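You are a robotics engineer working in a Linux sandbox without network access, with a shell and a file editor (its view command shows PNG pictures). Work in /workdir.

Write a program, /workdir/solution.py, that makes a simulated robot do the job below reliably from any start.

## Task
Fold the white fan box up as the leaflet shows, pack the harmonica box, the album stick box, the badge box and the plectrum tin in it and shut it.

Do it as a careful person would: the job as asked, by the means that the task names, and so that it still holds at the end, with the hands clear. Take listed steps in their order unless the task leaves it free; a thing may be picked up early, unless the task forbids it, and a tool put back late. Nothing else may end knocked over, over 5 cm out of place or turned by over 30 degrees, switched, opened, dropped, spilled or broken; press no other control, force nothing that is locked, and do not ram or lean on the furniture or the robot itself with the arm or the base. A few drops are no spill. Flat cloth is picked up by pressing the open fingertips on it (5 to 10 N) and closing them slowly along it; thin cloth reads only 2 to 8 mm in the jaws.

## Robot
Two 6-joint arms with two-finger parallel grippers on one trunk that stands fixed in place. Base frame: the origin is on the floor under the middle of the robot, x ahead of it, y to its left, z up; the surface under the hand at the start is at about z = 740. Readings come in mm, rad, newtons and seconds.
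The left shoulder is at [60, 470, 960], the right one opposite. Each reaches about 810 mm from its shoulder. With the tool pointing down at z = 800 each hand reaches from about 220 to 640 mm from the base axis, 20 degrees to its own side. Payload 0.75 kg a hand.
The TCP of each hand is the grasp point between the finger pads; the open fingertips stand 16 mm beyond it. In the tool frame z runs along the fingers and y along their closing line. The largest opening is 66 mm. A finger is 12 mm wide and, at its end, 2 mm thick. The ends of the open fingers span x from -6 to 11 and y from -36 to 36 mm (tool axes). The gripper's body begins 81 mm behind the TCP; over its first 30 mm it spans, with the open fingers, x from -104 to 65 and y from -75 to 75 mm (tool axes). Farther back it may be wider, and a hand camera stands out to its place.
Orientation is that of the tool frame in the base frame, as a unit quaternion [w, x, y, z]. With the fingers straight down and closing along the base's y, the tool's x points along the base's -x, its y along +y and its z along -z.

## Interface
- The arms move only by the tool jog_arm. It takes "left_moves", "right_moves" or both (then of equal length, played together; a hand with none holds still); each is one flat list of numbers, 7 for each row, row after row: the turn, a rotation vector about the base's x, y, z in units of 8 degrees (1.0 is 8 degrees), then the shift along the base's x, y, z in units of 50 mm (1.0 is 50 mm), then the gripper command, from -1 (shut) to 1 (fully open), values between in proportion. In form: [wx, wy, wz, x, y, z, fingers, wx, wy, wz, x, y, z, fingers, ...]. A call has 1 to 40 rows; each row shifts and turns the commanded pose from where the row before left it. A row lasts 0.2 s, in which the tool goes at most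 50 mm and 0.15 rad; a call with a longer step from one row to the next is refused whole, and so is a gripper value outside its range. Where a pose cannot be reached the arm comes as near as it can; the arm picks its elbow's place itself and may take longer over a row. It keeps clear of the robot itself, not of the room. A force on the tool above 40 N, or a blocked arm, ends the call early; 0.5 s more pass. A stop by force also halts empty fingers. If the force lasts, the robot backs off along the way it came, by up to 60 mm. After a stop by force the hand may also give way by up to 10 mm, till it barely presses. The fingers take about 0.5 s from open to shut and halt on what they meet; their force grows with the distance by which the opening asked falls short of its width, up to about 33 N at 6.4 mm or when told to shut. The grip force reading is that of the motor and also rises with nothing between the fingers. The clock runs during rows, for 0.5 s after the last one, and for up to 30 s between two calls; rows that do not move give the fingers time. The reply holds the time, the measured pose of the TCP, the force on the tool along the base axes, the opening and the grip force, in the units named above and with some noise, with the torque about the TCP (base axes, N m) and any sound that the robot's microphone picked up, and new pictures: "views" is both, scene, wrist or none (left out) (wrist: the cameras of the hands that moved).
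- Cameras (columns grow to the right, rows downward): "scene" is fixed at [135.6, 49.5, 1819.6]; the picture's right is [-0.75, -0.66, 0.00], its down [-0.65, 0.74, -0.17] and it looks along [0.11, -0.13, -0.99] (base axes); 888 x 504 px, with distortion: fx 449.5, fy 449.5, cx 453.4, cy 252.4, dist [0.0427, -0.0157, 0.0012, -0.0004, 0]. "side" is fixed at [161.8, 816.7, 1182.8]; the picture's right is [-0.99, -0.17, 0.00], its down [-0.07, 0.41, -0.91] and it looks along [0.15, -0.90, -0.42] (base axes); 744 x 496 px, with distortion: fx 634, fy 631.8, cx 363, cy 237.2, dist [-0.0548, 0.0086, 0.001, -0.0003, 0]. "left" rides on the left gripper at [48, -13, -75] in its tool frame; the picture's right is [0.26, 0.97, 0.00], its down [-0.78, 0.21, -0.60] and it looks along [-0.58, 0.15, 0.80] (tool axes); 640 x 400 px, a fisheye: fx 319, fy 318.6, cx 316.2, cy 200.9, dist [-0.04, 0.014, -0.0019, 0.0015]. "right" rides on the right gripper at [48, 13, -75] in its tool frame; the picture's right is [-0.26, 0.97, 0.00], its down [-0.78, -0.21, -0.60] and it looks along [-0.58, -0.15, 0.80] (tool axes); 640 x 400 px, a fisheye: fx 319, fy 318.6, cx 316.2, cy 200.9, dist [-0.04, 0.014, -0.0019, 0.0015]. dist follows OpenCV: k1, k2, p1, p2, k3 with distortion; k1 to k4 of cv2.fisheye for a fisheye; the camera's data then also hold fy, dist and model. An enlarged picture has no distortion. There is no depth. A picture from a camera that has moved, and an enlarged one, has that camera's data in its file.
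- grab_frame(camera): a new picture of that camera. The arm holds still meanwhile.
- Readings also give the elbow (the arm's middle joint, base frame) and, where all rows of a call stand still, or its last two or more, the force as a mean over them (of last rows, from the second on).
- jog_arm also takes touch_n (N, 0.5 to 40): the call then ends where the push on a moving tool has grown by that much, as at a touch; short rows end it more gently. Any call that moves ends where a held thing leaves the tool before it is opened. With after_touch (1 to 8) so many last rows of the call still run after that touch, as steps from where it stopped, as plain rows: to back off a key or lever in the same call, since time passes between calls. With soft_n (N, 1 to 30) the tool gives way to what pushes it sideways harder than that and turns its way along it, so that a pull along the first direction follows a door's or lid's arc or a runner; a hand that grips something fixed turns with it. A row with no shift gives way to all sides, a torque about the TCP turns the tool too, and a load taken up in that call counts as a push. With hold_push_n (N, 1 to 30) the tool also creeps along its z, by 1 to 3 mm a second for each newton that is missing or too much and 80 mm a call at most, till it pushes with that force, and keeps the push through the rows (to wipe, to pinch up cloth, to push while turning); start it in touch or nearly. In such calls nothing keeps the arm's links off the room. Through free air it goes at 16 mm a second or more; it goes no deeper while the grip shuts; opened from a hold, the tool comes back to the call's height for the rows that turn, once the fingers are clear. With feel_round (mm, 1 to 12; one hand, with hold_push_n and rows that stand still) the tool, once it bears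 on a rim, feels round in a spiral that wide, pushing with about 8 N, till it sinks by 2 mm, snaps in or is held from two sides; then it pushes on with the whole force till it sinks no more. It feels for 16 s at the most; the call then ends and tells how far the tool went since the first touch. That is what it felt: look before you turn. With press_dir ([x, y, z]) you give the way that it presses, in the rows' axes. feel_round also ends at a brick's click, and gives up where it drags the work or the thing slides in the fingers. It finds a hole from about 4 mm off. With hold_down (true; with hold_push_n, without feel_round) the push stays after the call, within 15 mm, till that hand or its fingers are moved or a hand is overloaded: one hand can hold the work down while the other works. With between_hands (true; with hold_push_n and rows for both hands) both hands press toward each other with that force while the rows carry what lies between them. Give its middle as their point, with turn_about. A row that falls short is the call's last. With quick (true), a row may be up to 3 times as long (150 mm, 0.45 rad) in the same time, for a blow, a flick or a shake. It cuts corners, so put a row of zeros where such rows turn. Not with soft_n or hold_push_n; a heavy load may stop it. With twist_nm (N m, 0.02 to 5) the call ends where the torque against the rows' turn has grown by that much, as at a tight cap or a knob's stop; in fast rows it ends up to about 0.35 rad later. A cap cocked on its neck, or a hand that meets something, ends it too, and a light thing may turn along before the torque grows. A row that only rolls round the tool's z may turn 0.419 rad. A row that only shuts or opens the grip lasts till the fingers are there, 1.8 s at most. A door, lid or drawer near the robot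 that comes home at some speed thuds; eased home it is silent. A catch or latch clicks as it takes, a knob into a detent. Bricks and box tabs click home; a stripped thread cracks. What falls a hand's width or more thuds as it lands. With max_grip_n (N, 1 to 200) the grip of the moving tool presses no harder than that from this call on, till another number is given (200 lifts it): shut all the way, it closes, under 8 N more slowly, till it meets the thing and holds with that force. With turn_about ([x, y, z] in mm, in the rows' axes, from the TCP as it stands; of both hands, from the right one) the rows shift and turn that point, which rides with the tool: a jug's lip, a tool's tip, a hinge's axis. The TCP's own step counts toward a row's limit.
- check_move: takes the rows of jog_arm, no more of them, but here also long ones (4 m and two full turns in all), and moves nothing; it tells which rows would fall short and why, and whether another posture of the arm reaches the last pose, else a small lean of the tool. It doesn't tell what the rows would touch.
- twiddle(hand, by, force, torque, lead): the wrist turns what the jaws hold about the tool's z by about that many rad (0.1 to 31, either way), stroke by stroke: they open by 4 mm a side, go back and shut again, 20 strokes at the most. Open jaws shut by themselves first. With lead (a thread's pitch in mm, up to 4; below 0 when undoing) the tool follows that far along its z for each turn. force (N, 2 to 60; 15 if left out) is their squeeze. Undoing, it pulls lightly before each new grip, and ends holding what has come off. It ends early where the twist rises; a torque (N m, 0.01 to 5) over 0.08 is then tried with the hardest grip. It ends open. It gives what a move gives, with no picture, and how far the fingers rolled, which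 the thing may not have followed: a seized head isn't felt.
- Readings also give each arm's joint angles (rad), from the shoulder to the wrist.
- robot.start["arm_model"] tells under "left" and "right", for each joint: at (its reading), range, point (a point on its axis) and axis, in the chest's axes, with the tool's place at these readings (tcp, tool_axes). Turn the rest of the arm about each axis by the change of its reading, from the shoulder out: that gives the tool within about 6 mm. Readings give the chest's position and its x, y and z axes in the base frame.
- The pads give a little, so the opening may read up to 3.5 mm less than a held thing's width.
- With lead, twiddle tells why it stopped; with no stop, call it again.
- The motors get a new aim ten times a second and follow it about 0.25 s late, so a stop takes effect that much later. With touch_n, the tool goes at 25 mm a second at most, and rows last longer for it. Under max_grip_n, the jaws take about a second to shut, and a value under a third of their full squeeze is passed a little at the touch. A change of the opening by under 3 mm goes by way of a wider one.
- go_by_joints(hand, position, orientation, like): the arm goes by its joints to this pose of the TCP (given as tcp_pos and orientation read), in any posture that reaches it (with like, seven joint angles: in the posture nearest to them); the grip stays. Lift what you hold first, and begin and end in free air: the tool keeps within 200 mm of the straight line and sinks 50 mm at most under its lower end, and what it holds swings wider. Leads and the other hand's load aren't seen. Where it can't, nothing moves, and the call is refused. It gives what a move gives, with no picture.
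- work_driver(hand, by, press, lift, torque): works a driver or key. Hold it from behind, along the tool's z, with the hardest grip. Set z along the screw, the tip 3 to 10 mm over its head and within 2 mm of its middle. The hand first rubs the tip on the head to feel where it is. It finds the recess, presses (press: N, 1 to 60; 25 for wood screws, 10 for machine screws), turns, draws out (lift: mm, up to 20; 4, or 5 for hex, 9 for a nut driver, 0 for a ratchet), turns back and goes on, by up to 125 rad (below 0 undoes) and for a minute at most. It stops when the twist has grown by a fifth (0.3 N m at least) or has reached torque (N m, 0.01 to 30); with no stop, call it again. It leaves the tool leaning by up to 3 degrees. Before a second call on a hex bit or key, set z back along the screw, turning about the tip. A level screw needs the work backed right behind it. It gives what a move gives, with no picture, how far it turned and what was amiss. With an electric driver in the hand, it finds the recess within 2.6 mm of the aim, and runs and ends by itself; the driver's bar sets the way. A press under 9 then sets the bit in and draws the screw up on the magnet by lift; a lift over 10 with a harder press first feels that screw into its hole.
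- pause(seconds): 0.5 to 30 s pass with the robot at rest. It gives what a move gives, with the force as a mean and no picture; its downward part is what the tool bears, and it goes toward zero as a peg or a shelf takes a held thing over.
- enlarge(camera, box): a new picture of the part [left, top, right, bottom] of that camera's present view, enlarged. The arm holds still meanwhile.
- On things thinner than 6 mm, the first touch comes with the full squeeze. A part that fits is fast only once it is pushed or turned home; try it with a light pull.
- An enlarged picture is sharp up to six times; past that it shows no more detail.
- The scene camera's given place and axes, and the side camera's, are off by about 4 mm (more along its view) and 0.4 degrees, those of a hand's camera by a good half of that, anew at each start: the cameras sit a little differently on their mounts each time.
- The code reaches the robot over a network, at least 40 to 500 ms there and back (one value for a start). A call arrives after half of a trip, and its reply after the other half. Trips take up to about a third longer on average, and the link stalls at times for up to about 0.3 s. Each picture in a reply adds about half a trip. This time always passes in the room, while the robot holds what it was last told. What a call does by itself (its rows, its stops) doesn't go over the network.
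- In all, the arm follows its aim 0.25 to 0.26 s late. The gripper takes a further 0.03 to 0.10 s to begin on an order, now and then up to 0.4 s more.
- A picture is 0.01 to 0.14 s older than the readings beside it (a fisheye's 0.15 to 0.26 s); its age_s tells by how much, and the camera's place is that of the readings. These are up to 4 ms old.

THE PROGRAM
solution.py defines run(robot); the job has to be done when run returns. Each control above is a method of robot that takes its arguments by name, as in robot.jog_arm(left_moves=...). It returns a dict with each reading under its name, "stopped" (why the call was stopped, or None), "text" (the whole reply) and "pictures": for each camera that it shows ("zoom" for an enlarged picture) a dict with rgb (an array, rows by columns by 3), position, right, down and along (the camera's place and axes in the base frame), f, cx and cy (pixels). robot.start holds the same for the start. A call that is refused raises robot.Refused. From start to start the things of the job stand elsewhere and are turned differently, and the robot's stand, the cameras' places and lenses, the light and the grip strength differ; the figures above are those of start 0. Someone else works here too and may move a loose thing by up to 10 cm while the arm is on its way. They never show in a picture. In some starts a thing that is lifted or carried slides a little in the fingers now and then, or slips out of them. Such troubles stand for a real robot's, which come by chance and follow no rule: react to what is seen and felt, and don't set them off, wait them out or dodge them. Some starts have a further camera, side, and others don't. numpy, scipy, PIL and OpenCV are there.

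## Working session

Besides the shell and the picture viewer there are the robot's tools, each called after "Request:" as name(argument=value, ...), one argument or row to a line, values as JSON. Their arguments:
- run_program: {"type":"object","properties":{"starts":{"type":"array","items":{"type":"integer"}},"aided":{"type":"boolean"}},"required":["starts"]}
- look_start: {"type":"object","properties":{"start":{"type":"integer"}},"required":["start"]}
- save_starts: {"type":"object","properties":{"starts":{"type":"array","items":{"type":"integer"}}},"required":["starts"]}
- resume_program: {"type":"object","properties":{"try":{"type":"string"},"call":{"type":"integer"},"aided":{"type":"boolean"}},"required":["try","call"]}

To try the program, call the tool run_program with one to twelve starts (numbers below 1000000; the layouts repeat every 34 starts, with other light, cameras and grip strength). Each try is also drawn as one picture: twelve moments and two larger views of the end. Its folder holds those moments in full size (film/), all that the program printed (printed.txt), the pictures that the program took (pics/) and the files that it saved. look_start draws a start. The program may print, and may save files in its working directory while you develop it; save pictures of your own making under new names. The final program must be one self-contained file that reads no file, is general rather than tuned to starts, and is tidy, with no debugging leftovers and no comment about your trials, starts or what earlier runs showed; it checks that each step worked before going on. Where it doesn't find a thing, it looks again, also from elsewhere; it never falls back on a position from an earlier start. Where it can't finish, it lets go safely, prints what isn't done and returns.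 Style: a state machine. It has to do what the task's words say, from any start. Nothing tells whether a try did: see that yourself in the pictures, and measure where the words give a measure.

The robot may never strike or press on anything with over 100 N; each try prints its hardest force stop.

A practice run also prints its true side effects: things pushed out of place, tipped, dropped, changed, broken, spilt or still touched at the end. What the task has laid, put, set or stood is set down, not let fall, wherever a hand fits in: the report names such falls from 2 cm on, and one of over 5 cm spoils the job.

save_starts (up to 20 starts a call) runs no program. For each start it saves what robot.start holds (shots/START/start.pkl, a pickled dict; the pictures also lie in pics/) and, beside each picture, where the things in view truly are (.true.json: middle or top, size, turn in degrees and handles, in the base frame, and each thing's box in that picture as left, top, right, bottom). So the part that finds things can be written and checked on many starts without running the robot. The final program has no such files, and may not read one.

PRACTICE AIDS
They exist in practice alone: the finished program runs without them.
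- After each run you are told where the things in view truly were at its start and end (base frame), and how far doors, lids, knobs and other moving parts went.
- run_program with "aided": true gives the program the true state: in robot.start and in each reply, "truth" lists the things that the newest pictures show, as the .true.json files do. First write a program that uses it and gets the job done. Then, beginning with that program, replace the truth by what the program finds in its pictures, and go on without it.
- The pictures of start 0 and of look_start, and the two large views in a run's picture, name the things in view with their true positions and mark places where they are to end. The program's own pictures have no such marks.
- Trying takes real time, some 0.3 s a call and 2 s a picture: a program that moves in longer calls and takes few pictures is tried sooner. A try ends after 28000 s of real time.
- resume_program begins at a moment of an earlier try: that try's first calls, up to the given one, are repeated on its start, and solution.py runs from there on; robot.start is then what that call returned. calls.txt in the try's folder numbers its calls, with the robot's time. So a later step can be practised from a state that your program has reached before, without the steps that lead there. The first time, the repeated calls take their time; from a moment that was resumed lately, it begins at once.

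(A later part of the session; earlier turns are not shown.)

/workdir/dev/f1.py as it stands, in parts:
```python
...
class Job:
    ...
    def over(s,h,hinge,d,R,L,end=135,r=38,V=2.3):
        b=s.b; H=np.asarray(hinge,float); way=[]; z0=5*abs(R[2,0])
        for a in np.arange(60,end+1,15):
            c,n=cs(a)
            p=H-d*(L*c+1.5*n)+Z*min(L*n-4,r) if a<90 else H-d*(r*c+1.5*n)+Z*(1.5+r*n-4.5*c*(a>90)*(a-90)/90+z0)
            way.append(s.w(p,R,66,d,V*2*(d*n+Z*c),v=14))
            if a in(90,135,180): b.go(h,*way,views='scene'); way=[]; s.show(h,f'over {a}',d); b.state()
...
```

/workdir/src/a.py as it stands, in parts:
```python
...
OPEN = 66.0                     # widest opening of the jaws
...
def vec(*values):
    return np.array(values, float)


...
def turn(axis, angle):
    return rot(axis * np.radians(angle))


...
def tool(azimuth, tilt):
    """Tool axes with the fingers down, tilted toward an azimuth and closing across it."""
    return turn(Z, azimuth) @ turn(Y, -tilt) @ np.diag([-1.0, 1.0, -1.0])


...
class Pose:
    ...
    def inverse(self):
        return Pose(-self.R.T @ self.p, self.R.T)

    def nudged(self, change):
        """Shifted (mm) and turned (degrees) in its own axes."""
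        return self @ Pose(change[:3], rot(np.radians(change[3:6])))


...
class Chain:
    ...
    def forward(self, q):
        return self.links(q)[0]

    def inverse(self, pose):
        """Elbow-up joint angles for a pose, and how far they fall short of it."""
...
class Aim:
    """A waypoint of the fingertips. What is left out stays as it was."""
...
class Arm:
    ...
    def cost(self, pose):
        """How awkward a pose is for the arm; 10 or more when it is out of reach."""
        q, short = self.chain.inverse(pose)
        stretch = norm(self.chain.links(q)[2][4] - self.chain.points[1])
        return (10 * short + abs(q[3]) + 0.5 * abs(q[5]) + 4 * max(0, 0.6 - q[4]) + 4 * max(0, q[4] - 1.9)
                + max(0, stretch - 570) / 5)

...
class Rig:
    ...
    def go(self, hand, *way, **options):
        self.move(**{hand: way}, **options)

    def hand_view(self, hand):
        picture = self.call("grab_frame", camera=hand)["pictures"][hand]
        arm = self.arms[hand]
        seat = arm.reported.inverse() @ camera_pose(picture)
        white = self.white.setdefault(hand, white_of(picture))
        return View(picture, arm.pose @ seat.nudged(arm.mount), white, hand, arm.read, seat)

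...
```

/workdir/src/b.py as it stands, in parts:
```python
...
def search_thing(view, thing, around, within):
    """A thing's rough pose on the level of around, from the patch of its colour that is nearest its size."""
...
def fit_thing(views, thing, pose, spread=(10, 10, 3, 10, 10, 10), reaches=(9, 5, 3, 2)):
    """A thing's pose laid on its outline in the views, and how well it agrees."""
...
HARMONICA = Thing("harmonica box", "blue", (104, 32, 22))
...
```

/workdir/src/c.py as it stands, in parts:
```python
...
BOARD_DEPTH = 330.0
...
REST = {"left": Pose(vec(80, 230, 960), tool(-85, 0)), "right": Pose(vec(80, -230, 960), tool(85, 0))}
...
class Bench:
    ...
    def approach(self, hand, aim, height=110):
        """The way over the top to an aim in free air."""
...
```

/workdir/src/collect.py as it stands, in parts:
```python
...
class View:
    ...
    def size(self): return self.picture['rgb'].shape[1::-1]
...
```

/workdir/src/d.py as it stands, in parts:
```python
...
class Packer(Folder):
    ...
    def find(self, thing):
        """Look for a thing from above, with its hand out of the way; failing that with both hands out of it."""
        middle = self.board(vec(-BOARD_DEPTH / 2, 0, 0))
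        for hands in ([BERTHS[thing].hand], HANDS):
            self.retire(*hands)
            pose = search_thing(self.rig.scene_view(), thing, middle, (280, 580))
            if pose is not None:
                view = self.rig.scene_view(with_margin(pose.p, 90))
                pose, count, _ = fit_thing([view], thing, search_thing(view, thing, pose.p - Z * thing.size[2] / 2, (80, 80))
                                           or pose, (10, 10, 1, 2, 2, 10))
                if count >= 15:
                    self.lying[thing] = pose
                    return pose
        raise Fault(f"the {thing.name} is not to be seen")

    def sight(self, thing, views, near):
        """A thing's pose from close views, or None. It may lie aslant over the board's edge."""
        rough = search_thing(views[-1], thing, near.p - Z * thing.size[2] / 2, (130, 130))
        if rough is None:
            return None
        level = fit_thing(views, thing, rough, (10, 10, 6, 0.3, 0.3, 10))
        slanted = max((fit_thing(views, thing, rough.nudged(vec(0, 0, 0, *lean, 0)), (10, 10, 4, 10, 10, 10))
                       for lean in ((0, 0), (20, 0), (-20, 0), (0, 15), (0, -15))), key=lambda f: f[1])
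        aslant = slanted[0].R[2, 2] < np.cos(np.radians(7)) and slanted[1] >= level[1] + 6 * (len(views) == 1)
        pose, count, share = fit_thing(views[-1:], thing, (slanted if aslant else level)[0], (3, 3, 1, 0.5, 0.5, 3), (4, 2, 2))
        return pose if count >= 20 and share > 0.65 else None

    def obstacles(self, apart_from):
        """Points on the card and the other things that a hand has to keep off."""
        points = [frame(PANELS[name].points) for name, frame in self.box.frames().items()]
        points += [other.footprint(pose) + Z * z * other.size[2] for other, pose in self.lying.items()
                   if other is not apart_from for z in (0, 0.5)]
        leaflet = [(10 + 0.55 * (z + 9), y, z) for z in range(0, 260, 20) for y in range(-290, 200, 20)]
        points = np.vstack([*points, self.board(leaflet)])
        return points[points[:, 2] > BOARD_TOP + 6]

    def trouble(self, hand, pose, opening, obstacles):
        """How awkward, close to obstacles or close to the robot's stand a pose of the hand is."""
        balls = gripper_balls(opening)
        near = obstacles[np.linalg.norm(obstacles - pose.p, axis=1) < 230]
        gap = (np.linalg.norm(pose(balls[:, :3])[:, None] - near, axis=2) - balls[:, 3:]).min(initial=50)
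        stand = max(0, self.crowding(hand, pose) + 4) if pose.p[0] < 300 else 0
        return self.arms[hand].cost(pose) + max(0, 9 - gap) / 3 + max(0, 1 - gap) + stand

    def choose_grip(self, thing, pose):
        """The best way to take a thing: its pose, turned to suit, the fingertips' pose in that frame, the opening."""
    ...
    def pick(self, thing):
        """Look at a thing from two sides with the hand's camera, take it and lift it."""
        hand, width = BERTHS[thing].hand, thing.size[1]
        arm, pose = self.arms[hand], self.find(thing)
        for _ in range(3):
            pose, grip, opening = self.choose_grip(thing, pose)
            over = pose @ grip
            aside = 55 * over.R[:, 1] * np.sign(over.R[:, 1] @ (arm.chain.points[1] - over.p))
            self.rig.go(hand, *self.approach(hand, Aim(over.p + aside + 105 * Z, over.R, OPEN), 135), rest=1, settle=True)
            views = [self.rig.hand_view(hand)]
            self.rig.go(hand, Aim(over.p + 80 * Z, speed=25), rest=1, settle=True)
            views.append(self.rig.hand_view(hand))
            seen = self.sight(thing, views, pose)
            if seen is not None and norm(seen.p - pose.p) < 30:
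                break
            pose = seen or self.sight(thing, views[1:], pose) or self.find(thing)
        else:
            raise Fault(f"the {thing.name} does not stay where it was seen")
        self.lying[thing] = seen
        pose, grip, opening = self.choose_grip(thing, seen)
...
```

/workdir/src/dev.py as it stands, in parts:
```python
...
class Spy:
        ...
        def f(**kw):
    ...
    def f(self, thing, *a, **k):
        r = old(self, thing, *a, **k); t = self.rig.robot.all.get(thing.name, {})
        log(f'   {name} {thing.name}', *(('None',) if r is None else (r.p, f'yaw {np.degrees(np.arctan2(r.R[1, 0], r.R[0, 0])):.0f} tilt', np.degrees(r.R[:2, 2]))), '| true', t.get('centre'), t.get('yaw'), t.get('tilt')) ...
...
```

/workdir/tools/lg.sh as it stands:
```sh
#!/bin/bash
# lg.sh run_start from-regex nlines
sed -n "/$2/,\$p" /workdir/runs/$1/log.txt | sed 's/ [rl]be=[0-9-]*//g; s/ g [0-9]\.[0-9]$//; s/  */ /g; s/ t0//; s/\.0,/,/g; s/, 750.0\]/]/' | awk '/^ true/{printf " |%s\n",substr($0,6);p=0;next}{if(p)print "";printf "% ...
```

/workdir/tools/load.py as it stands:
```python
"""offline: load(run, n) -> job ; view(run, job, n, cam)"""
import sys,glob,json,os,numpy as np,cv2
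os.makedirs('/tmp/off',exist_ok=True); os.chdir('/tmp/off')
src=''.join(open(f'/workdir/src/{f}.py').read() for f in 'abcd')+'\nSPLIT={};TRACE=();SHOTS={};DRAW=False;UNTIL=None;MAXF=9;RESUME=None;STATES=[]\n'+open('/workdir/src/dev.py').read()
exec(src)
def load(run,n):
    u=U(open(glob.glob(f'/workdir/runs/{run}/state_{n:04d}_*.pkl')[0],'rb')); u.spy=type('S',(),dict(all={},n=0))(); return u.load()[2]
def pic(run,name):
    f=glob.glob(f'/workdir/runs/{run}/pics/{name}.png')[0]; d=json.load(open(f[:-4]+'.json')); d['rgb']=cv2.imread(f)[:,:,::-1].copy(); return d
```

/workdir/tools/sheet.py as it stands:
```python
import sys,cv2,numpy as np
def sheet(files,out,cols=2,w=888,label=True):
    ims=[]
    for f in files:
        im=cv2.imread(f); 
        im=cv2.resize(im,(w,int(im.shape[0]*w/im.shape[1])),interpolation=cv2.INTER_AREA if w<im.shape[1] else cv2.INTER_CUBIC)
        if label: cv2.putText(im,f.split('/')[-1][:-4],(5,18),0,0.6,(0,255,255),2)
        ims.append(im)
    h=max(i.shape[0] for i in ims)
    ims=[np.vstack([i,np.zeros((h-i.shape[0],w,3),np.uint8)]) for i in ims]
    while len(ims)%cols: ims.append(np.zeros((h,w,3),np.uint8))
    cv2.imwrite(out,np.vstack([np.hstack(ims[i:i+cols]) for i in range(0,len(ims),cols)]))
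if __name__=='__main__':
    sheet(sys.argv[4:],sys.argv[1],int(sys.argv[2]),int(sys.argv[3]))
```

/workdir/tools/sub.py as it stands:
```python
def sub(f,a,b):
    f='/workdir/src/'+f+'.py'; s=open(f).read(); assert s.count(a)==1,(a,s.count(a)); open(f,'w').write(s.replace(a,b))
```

View /tmp/a.png

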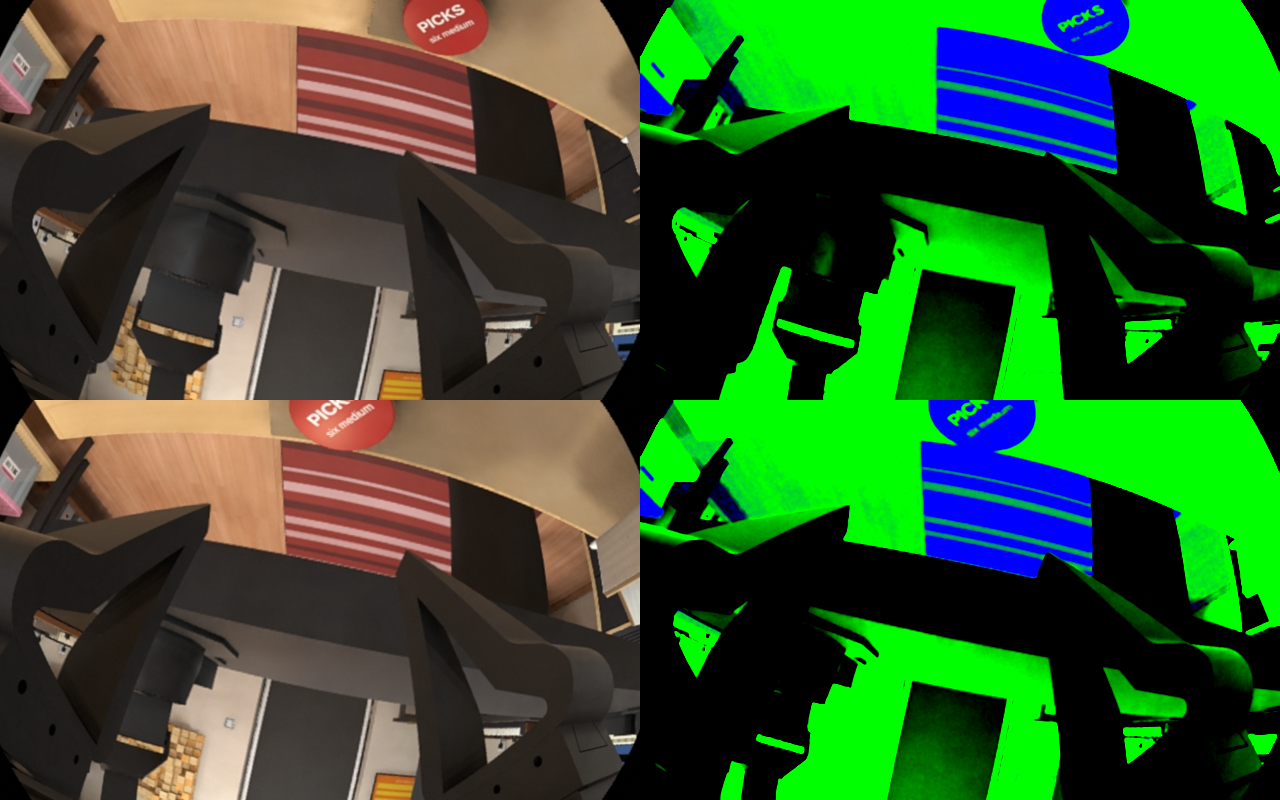

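```bash
cd /workdir && cat > /tmp/e.py <<'EOF'
exec(open('tools/sub.py').read())
sub('d','''            self.rig.go(hand, *self.approach(hand, Aim(over.p + aside + 105 * Z, over.R, OPEN), 135), rest=1, settle=True)
            views = [self.rig.hand_view(hand)]
            self.rig.go(hand, Aim(over.p + 80 * Z, speed=25), rest=1, settle=True)
''','''            back, middle = over.R[:, 2] / over.R[2, 2], over.p + 18 * over.R[:, 0] * [1, 1, 0]
            self.rig.go(hand, *self.approach(hand, Aim(middle + aside + 105 * back, over.R, OPEN), 135), rest=1, settle=True)
            views = [self.rig.hand_view(hand)]
            self.rig.go(hand, Aim(middle + 80 * back, speed=25), rest=1, settle=True)
''')
s=open('src/d.py').read()
a=s.index('        rough = search_thing(views[-1]'); b=s.index('    def obstacles')
s=s[:a]+'''        for rough in (search_thing(views[-1], thing, near.p - Z * thing.size[2] / 2, (130, 130)), near):
            if rough is not None:
                level = fit_thing(views, thing, rough, (10, 10, 6, 0.3, 0.3, 10))
                slanted = max((fit_thing(views, thing, rough.nudged(vec(0, 0, 0, *lean, 0)), (10, 10, 4, 10, 10, 10))
                               for lean in ((0, 0), (20, 0), (-20, 0), (0, 15), (0, -15))), key=lambda f: f[1])
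                aslant = slanted[0].R[2, 2] < np.cos(np.radians(7)) and slanted[1] >= level[1] + 6 * (len(views) == 1)
                pose, count, share = fit_thing(views[-1:], thing, (slanted if aslant else level)[0],
                                               (3, 3, 1, 0.5, 0.5, 3), (4, 2, 2))
                if count >= 20 and share > 0.65:
                    return pose
        return None

'''+s[b:]
open('src/d.py','w').write(s)
sub('d','middle = self.board(vec(-BOARD_DEPTH / 2, 0, 0))\n','middle = self.board(vec(40 - BOARD_DEPTH / 2, 0, 0))\n')
sub('d','(280, 580)','(240, 580)')
EOF
python3 /tmp/e.py
tools/lg.sh 061_start5 '=== roll' 42 220 | grep -vE 'retire|recover|clamp'; echo; tools/lg.sh 061_start5 '=== pack \[261' 200 220 | grep -vE 'retire' | grep -B22 -A6 -m1 FAULT
```

```text
=== roll [125] 213s
[126] 219s roll_front:1039 r [ 5.4 -163.2 55. ] err [-0.6 2.3 -0. ] F [-0.8 -0.9 1.5] w 43.1
[127] 223s roll_front:1040 r [ 8.6 -51.1 51.7] err [ 2.6 -0.1 5.2] F [-3. -2.3 3.9] w 53.1
[133] look [387.4 -71.5] 2.6 s+=84 s-=88 fe+=88 fe-=88 be+=49 be-=36 front=90 top=67 inner=4 184/0.82 184/0.82 cpu 0.4 | [388, -74] 2.0 wt=67 iw=5 ls=89 fw=90 rfe=99 lfe=90 rs=84
[134] 244s roll_front:1047 l [-91.1 22.4 10.6] err [-0.9 -0.9 2.5] F [-1.7 3.3 13.2] w 15.3
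[134] 244s roll_front:1047 r [ 8.3 -53.2 22.1] err [2.3 0.8 2.1] F [-1.2 -0.9 5. ] w 39.6
[135] 246s roll_front:1053 l [-91. 22.3 10.6] err [-0.8 -1. 2.5] F [-2.6 3. 13.3] w 15.3
[135] 246s roll_front:1053 r [ 9.5 -61.9 14.9] err [3.5 5.6 8.9] F [2.1 4.3 4.5] w 21.6 g 18.6
[136] 250s seat_tabs:1065 r [ -2.1 -74. 16.2] err [-8.1 -6.5 -1.8] F [-6.9 -3.3 27.5] w 18.3 g 16.5
[140] 260s free_front:1085 r [ 7. -69.5 88. ] err [ 1. -2. -2.] F [-0.3 -0.2 -0.9] w 40.4
[143] look [386.6 -74.7] 0.5 s+=88 s-=89 fe+=82 fe-=82 be+=49 be-=36 front=88 top=99 inner=98 228/0.72 237/0.83 142/0.38 158/0.41 cpu 0.7 | [387, -77, 751.0] 0.0 llw=1 lfe=90 ls=88 wt=72 fw=89 iw=102
=== lock [143] 262s
[144] look [386.7 -74.8] 0.5 s+=88 s-=89 fe+=90 fe-=82 be+=49 be-=36 front=88 top=92 inner=92 227/0.72 220/0.65 160/0.41 156/0.40 cpu 0.7 | [387, -77, 751.0] 0.0 llw=1 lfe=90 ls=88 wt=72 fw=89 iw=102
[145] 267s press_front:1070 r [ -2.3 -66.2 60.6] err [-2.3 0.8 -2.4] F [-1.4 -1.9 0.7] w 65.4
[146] 270s press_front:1071 r [ -0.3 -66.9 54.4] err [-0.3 0.1 1.4] F [ 0.9 2.4 28.4] w 65.4
[147] 272s press_front:1073 r [ 0.5 -66.9 79.8] err [ 0.5 0.1 -0.2] F [ 0.6 -0.3 -1.4] w 65.4
[148] 277s grip_front:1078 r [ 2. -68.4 21.6] err [ 2. -0.9 -0.4] F [0. 0. 1.5] w 40.6
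[149] 279s grip_front:1079 r [ -0.7 -68.1 18.4] err [-0.7 -0.6 -1.6] F [ 2. -0.9 8.1] w 9.7 g 13.5
[150] 285s seat_tabs:1065 r [ 1.8 -71.2 10.4] err [-4.2 -3.7 -7.6] F [ 2.2 2.1 13.6] w 9.9 g 10.6
[151] 288s free_front:1085 r [ 6.3 -66.7 90.1] err [0.3 0.8 0.1] F [-0.4 -0.6 -1.6] w 40.0
[152] 292s press_front:1070 r [ 1.2 -62.8 69.2] err [1.2 4.2 6.2] F [-1.2 0.9 8.2] w 66.0
[153] 294s press_front:1071 r [ 1.4 -55.1 65.5] err [ 1.4 11.9 12.5] F [ 3.1 8.5 33.6] w 64.9
[154] 296s press_front:1073 r [ -2.4 -67.8 75.1] err [-2.4 -0.8 -4.9] F [-0.2 -0.3 -1.9] w 66.0
FAULT the tabs have not clicked into their slots
=== lock [159] 302s
[160] look [389.7 -80.7] 0.2 s+=69 s-=70 fe+=93 fe-=93 be+=50 be-=45 front=52 top=54 inner=35 211/0.62 214/0.69 272/0.66 287/0.68 cpu 0.7 | [390, -83] 0.0 lfe=81 ls=70 llw=1 iw=60 wt=40 fw=53
=== roll [160] 302s
[161] look [389.6 -80.7] 0.2 s+=69 s-=70 fe+=93 fe-=93 be+=50 be-=45 front=52 top=54 inner=35 225/0.70 224/0.68 287/0.74 286/0.74 cpu 0.7 | [390, -83] 0.0 lfe=81 ls=70 llw=1 iw=60 wt=40 fw=53
[162] look [389.8 -80.7] 0.2 s+=69 s-=70 fe+=93 fe-=99 be+=50 be-=45 front=52 top=59 inner=38 314/0.71 315/0.77 cpu 0.4 | [390, -83] 0.0 lfe=81 ls=70 llw=1 iw=60 wt=40 fw=53
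[163] 310s hold:885 l [ 2.3 37.5 14.9] err [ 2.3 2.5 -0.8] F [-2. 2. 1.6] w 29.6
[164] 311s hold:886 l [ 3. 37. 9.2] err [3. 2. 2.5] F [ 3.1 -3.6 24.9] w 29.6

[301] look [ 349.3 -137.3] -18.5 be+=90 be-=90 w-=173 w+=87 back=11 flap=47 182/0.61 183/0.62 cpu 0.4 | [348, -137] -19.0 lfe=90 ls=89 wt=80 fw=90 iw=100 llw=87 lf=46 rs=89
 find badge box [ 480.9 -382.8 758.2] yaw 103 tilt [-0.3 0.5] | true [479, -387, 758.0] -77.0 0
[304] 608s pick:1294 r [ 173.4 -148.7 106.4] err [-0.3 -4.3 -4.3] F [0.3 0.6 1.5] w 65.8
[306] 609s pick:1296 r [ 204. -192.2 88.1] err [ 1.3 -1. 1.9] F [1. 0.6 0.9] w 65.8
 sight badge box [ 481.9 -383.8 756.8] yaw 13 tilt [-0. 0.1] | true [479, -387, 758.0] -77.0 0
[308] 611s pick:1307 r [ 203.5 -190.6 33.8] err [-0.5 1.1 0.9] F [0.7 0.3 1.1] w 65.8
[309] 613s pick:1308 r [ 203.9 -189. 4.7] err [-0.1 2.7 -0.1] F [ 1. -0.3 0.9] w 65.8
[310] 615s pick:1311 r [ 204.3 -190.1 3.7] err [ 0.3 1.6 -1.1] F [ 1.1 -0.3 4.9] w 42.5 g 21.4
[311] 616s pick:1317 r [ 204.5 -190.2 20.2] err [0.5 1.4 0.4] F [ 0.6 0. -1.3] w 42.5 g 21.7
[312] 620s put:1348 r [-52.9 -5.6 66.4] err [-3. 3.2 0.5] F [0.1 0.1 1.2] w 42.5 g 21.4
 load [-0. -1.8 -0.1] [0.5 0.1 0.3]
[314] 622s put:1351 r [-47.4 -11.3 20.7] err [ 2.5 -0.8 -1.1] F [-0.6 0.6 0.7] w 42.5 g 21.8
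[315] 624s put:1352 r [-48.2 -11.4 6.3] err [ 1.7 -0.9 -0. ] F [ 0.7 -1.2 3.3] w 42.5 g 21.5
[316] 627s let_go:1363 r [-49.9 -10.9 84.1] err [ 0.1 -0.4 2.8] F [ 0.5 0.1 -1.7] w 51.2
 sight badge box [ 299.6 -131.6 760.1] yaw 162 tilt [-0. 0.1] | true [300, -134, 761.0] -109.0 0
[320] look [ 349.3 -137.3] -18.5 be+=90 be-=90 w-=178 w+=87 back=11 flap=47 187/0.62 186/0.62 cpu 0.4 | [348, -137] -19.0 lfe=90 ls=89 wt=80 fw=90 iw=100 llw=87 lf=46 rs=89
 find plectrum tin [291.6 361.2 758.6] yaw 135 tilt [-0.5 -2. ] | true [297, 362, 758.0] -168.0 0
[323] 636s pick:1294 l [-230.6 503. 117.5] err [-0.2 -3.8 0.8] F [0.9 0. 0.3] w 64.7
[325] 638s pick:1296 l [-217.2 455. 89.6] err [ 0.5 1.7 -0.1] F [-1.6 0.1 -0.2] w 64.7
 sight plectrum tin [291.8 362.3 758.2] yaw 108 tilt [ 0.1 -0. ] | true [297, 362, 758.0] -168.0 0
 STOP None ['left hand out of reach, approached as far as the arm can: row 2 (row 2: joint 6 at its end (1 is at the shoulder); short by 4.0 mm and 0.035 rad)']
[327] 639s pick:1307 l [-217. 454.7 77.7] err [-15.1 -2.1 45.3] F [-1.3 -0.3 0.1] w 64.7
FAULT the left hand is not where it was sent
[328] 641s recover:1459 l [-217.4 453.4 144. ] err [-14.6 -3. 45.9] F [-0.1 0.3 -2.4] w 64.7
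=== pack [332] 647s
[333] look [ 349.3 -137.3] -18.5 be+=90 be-=90 w-=181 w+=87 back=11 flap=47 186/0.62 187/0.62 cpu 0.4 | [348, -137] -19.0 lfe=90 ls=89 wt=80 fw=90 iw=100 llw=87 lf=46 rs=89
 find plectrum tin [291.5 361.2 758.6] yaw -0 tilt [-0.5 -2. ] | true [297, 362, 758.0] -168.0 0
[336] 654s pick:1294 l [-233.8 506.1 119.5] err [1.1 0.9 2.9] F [ 0.2 -0.5 1.3] w 64.7
[338] 655s pick:1296 l [-217.7 453.1 90.6] err [-0.2 0.1 0.9] F [-2. 0.6 1.5] w 64.7
```

```bash
cd /workdir && tools/lg.sh 061_start5 '=== back \[' 200 200 | grep -vE 'retire' | awk '/\[301\]/{exit}{print}' | grep -E 'look|===|fold_back|raise|put|pick:13|let_go|sight' | cut -c1-190; grep -c . runs/061_start5/calls.txt
```

```text
=== back [242] 478s
[245] look [392.2 -79.7] -0.6 be+=90 be-=90 w-=145 w+=88 199/0.60 199/0.60 cpu 0.3 | [392, -80, 751.0] -1.0 lfe=90 llw=87 ls=89 wt=80 fw=90 iw=99
[248] look [392.2 -80.9] -0.7 be+=90 be-=90 w-=156 w+=88 170/0.72 169/0.72 cpu 0.3 | [391, -83] -1.0 iw=100 fw=90 wt=80 rfe=90 lfe=90 rs=89 ls=89
[249] 500s raise_by_wing:1117 l [-83.2 192. 20.7] err [1.3 2. 3.2] F [-1.4 1.1 1.3] w 39.9
[250] 501s raise_by_wing:1118 l [-83.5 190.7 17. ] err [ 1. 0.7 -0.5] F [-2.8 3.7 3.6] w 1.9 g 22.1
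[251] 507s raise_by_wing:1121 l [-83.2 178. 130.1] err [ 1.3 -2. -3.3] F [ 0. -1.1 -1.7] w 40.4
[252] 511s fold_back_and_flap:1136 l [ -0.7 280.4 42.2] err [-0.7 -0.5 -1.7] F [-0.3 -1. 1.7] w 65.7
[253] 518s fold_back_and_flap:1137 l [ 0.3 42.5 216.6] err [ 0.3 0.7 -3.6] F [-2.2 4.1 -0.5] w 65.9
[254] 523s fold_back_and_flap:1139 l [ -1.5 182.8 163.2] err [-1.5 -0.3 -3.4] F [ 2.7 -1.9 -0.4] w 2.1 g 22.7
[255] 528s fold_back_and_flap:1144 l [ -0.1 272.9 152. ] err [-0.1 2.9 2. ] F [ 0. 0.7 -1.1] w 66.2
[261] look [391.8 -84.4] -1.4 be+=90 be-=90 w-=164 w+=88 back=13 flap=48 201/0.61 201/0.61 cpu 0.4 | [391, -85] -2.0 llw=87 lfe=90 ls=89 lf=46 wt=80 fw=90 iw=100
=== pack [261] 536s
[262] look [391.9 -84.3] -1.4 be+=90 be-=90 w-=170 w+=87 back=13 flap=48 205/0.64 205/0.64 cpu 0.4 | [391, -85] -2.0 llw=87 lfe=90 ls=89 lf=46 wt=80 fw=90 iw=100
 sight harmonica box [454.5 325. 759.1] yaw 176 tilt [0. 0.1] | true [460, 323, 760.0] 176.0 0
[269] 546s pick:1307 l [ 59.9 410.5 33.7] err [-1.4 0.1 0.9] F [-3.7 0.4 0.9] w 53.7
[270] 547s pick:1308 l [ 49.6 411.6 7.3] err [ 0.1 0.7 -0.2] F [-0.4 -0.8 0.7] w 53.7
[271] 549s pick:1311 l [ 46.7 410.9 5.8] err [-2.8 -0. -1.6] F [-0.6 0.5 4.9] w 31.2 g 20.8
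[272] 550s pick:1317 l [ 54.5 412.1 18.2] err [-1.3 1.4 -2.9] F [-0.9 -0.1 -3.8] w 31.2 g 21.5
[274] 560s put:1348 l [ 7.6 44.4 65.6] err [-2.4 0.3 -2.1] F [ 0.2 -0.9 0.4] w 31.2 g 21.5
[276] 561s put:1351 l [ 8.9 44.9 24.1] err [0.8 0.9 0.4] F [ 0.8 -0.8 1.4] w 31.2 g 21.2
[277] 563s put:1352 l [ 9.5 45.1 8.7] err [1.3 1.2 0.5] F [-0.4 2.9 2.7] w 31.2 g 21.3
[278] 566s let_go:1363 l [ 9.1 44.1 85.6] err [1. 0.1 1.9] F [ 0.3 -1.2 -0.4] w 38.9
 sight harmonica box [398.4 -40.6 763.3] yaw -2 tilt [ 0.1 -0. ] | true [399, -42, 763.0] -2.0 0
[282] look [ 355.2 -129.2] -17.3 be+=90 be-=90 w-=168 w+=87 back=-4 flap=57 20/0.06 127/0.60 cpu 0.4 | [351, -132, 772.0] -18.0 t18 lfe=90 wt=80 ls=89 fw=90 iw=100 rfe=90 llw=87 rs=89
 sight album stick box [ 421.4 -371.2 759. ] yaw 98 tilt [0. 0.] | true [418, -374, 758.0] -84.0 0
[289] 581s pick:1307 r [ 133.2 -211.8 34.4] err [-2. -0.4 -0.6] F [ 1. -0.7 1.1] w 52.1
[290] 582s pick:1308 r [ 135.2 -210.9 8.3] err [-0. 0.5 1.3] F [ 0. -0.2 0.7] w 52.1
[291] 585s pick:1311 r [ 133.9 -212. 6.2] err [-1.3 -0.6 -0.8] F [ 0.3 -0.1 1.5] w 28.8 g 20.7
[292] 586s pick:1317 r [ 136. -210.6 22.1] err [0.8 0.7 0.1] F [ 0.6 0.1 -2.5] w 28.8 g 21.2
[293] 593s put:1348 r [ 0.1 -15.6 66.5] err [1.7 1.4 0.3] F [-0.1 0. 0.8] w 28.8 g 20.4
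[295] 595s put:1351 r [ -4.7 -22.1 27.6] err [-0.7 -0.1 0.9] F [-0.5 1.5 0.6] w 28.8 g 20.5
[296] 596s put:1352 r [ -3. -22.7 11.1] err [ 1. -0.7 -0.1] F [-0.4 0.5 0.9] w 28.8 g 20.3
[297] 600s let_go:1363 r [ -2.7 -24.4 86.2] err [ 1.3 -2.3 0.1] F [ 0.1 0.3 -2.7] w 37.2
 sight album stick box [ 347.3 -148.4 756.6] yaw 73 tilt [0.2 0. ] | true [347, -152, 761.0] 73.0 0
413
```

```bash
cd /workdir && grep -nE '^\[(27[3-9]|28[0-2])\]' runs/061_start5/log.txt | cut -c1-170; sed -n '272,283p' runs/061_start5/calls.txt | cut -c1-260; ls runs/061_start5/film; python3 - <<'EOF'
exec(open('tools/load.py').read())
j=load('061_start5',261); a=j.arms['left']; np.set_printoptions(precision=2)
print(a.chain.limits.T, a.offset)
q0=a.chain.inverse(j.box.pose@Pose(vec(9,44,130),tool(0,25)))[0]; q1=a.chain.inverse(REST['left'])[0]; print(q0,q1)
for t in np.linspace(0,1,7):
    p=j.box.pose.inverse()@a.chain.forward(q0+(q1-q0)*t); print(p.p, p(vec(-100,0,-130)))
EOF
```

```text
308:[274] 560s put:1348 l [ 7.6 44.4 65.6] err [-2.4  0.3 -2.1] F [ 0.2 -0.9  0.4] w 31.2 g 21.5
310:[276] 561s put:1351 l [ 8.9 44.9 24.1] err [0.8 0.9 0.4] F [ 0.8 -0.8  1.4] w 31.2 g 21.2
311:[277] 563s put:1352 l [ 9.5 45.1  8.7] err [1.3 1.2 0.5] F [-0.4  2.9  2.7] w 31.2 g 21.3
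312:[278] 566s let_go:1363 l [ 9.1 44.1 85.6] err [1.  0.1 1.9] F [ 0.3 -1.2 -0.4] w 38.9 g 0.1
314:[280] 568s retire:856 l [  9.2  42.4 131.9] err [ 1.1 -1.6  1.9] F [ 0.3 -0.7 -1.7] w 38.9 g 0.1
315:[282] look [ 355.2 -129.2] -17.3 be+=90 be-=90 w-=168 w+=87 back=-4 flap=57 20/0.06 127/0.60 cpu 0.4
272 550.2 s jog_arm
273 558.8 s jog_arm
274 559.5 s jog_arm
275 559.6 s grab_frame
276 561.1 s jog_arm
277 562.8 s jog_arm
278 566.0 s jog_arm
279 566.1 s grab_frame
280 567.5 s jog_arm
281 569.9 s go_by_joints
282 570.0 s enlarge
283 570.5 s grab_frame
00_0s.png
01_37s.png
02_58s.png
03_99s.png
04_148s.png
05_244s.png
06_340s.png
07_528s.png
08_571s.png
09_630s.png
10_743s.png
11_821s.png
[[-3.05 -1.82  0.03 -3.05 -1.83 -3.05]
 [ 3.05  1.22  3.11  3.05  2.2   3.05]] [-0.02 -0.    0.    0.03  0.03  0.04]
[ 1.11  0.88  0.8  -0.4   1.28  1.17] [ 1.49 -0.35  2.21  0.    1.28  0.  ]
[  9.01  44.01 130.01] [ 44.69  44.   290.09]
[-52.48  56.97 165.95] [ -7.99  35.66 322.37]
[-114.69   84.95  194.84] [-67.35  42.52 346.03]
[-174.77  126.4   214.92] [-130.22   64.51  360.13]
[-230.18  179.09  224.82] [-193.35  100.63  364.06]
[-278.92  240.17  223.64] [-253.65  149.01  357.63]
[-319.62  306.41  211.  ] [-308.41  207.05  341.  ]
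```

```bash
cd /workdir && python3 - <<'EOF'
exec(open('tools/load.py').read())
j=load('061_start5',261); a=j.arms['left']; np.set_printoptions(precision=2)
pose=Pose(vec(454.5,325,759.1),turn(Z,176)); obs=j.obstacles(HARMONICA)
for spin in (0,180):
  for tilt in (25,13):
    p=pose.nudged(vec(0,0,0,0,0,spin))@Pose(vec(3,0,-3),tool(0,tilt)); print(spin,tilt,a.chain.inverse(p),a.cost(p),j.trouble('left',p,54,obs))
p,g,o=j.choose_grip(HARMONICA,pose); print(a.chain.inverse(p@g))
print(j.box.angles)
EOF
cat runs/061_start5/pics/$(ls runs/061_start5/pics | grep left.json | tail -1) | head -c 600; python3 tools/sheet.py /tmp/a.png 2 700 runs/061_start5/film/08_571s.png runs/061_start5/look0282.jpg
```

```text
0 25 (array([ 0.3 ,  0.81,  1.36,  0.1 ,  1.39, -2.95]), 0.08012328268797357) 2.374681264103563 2.374681264103563
0 13 (array([ 0.33,  0.67,  1.59,  0.06,  1.1 , -2.92]), 0.07583418455574101) 2.283162919912868 2.283162919912868
180 25 (array([ 0.43,  0.43,  2.16, -0.82,  0.2 ,  1.14]), 0.12432077368765035) 4.223119849773491 4.223119849773491
180 13 (array([ 0.39,  0.47,  1.99, -0.16,  0.47,  0.45]), 0.05614528989986071) 1.4783747072001807 1.4783747072001807
(array([ 0.3 ,  0.81,  1.37,  0.1 ,  1.39, -2.95]), 0.0801061213469485)
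{('side', 1): 90, ('side', -1): 90, ('front ear', 1): 90, ('front ear', -1): 90, ('back ear', 1): np.float64(90.0), ('back ear', -1): np.float64(90.0), 'front': 90, 'top': 90, 'inner': 90, ('wing', -1): np.float64(164.32762347265287), ('wing', 1): np.float64(87.6094961713733), 'back': np.float64(12.91695910582796), 'flap': np.float64(48.360361072372946)}
{"position": [343.9, -98.8, 891.1], "right": [0.8353, 0.5401, -0.1032], "down": [0.2413, -0.1915, 0.9514], "along": [0.494, -0.8195, -0.2903], "f": 319.0, "cx": 316.2, "cy": 200.9, "fy": 318.6, "dist": [-0.04, 0.014, -0.0019, 0.0015], "model": "fisheye", "age_s": 0.26}
```

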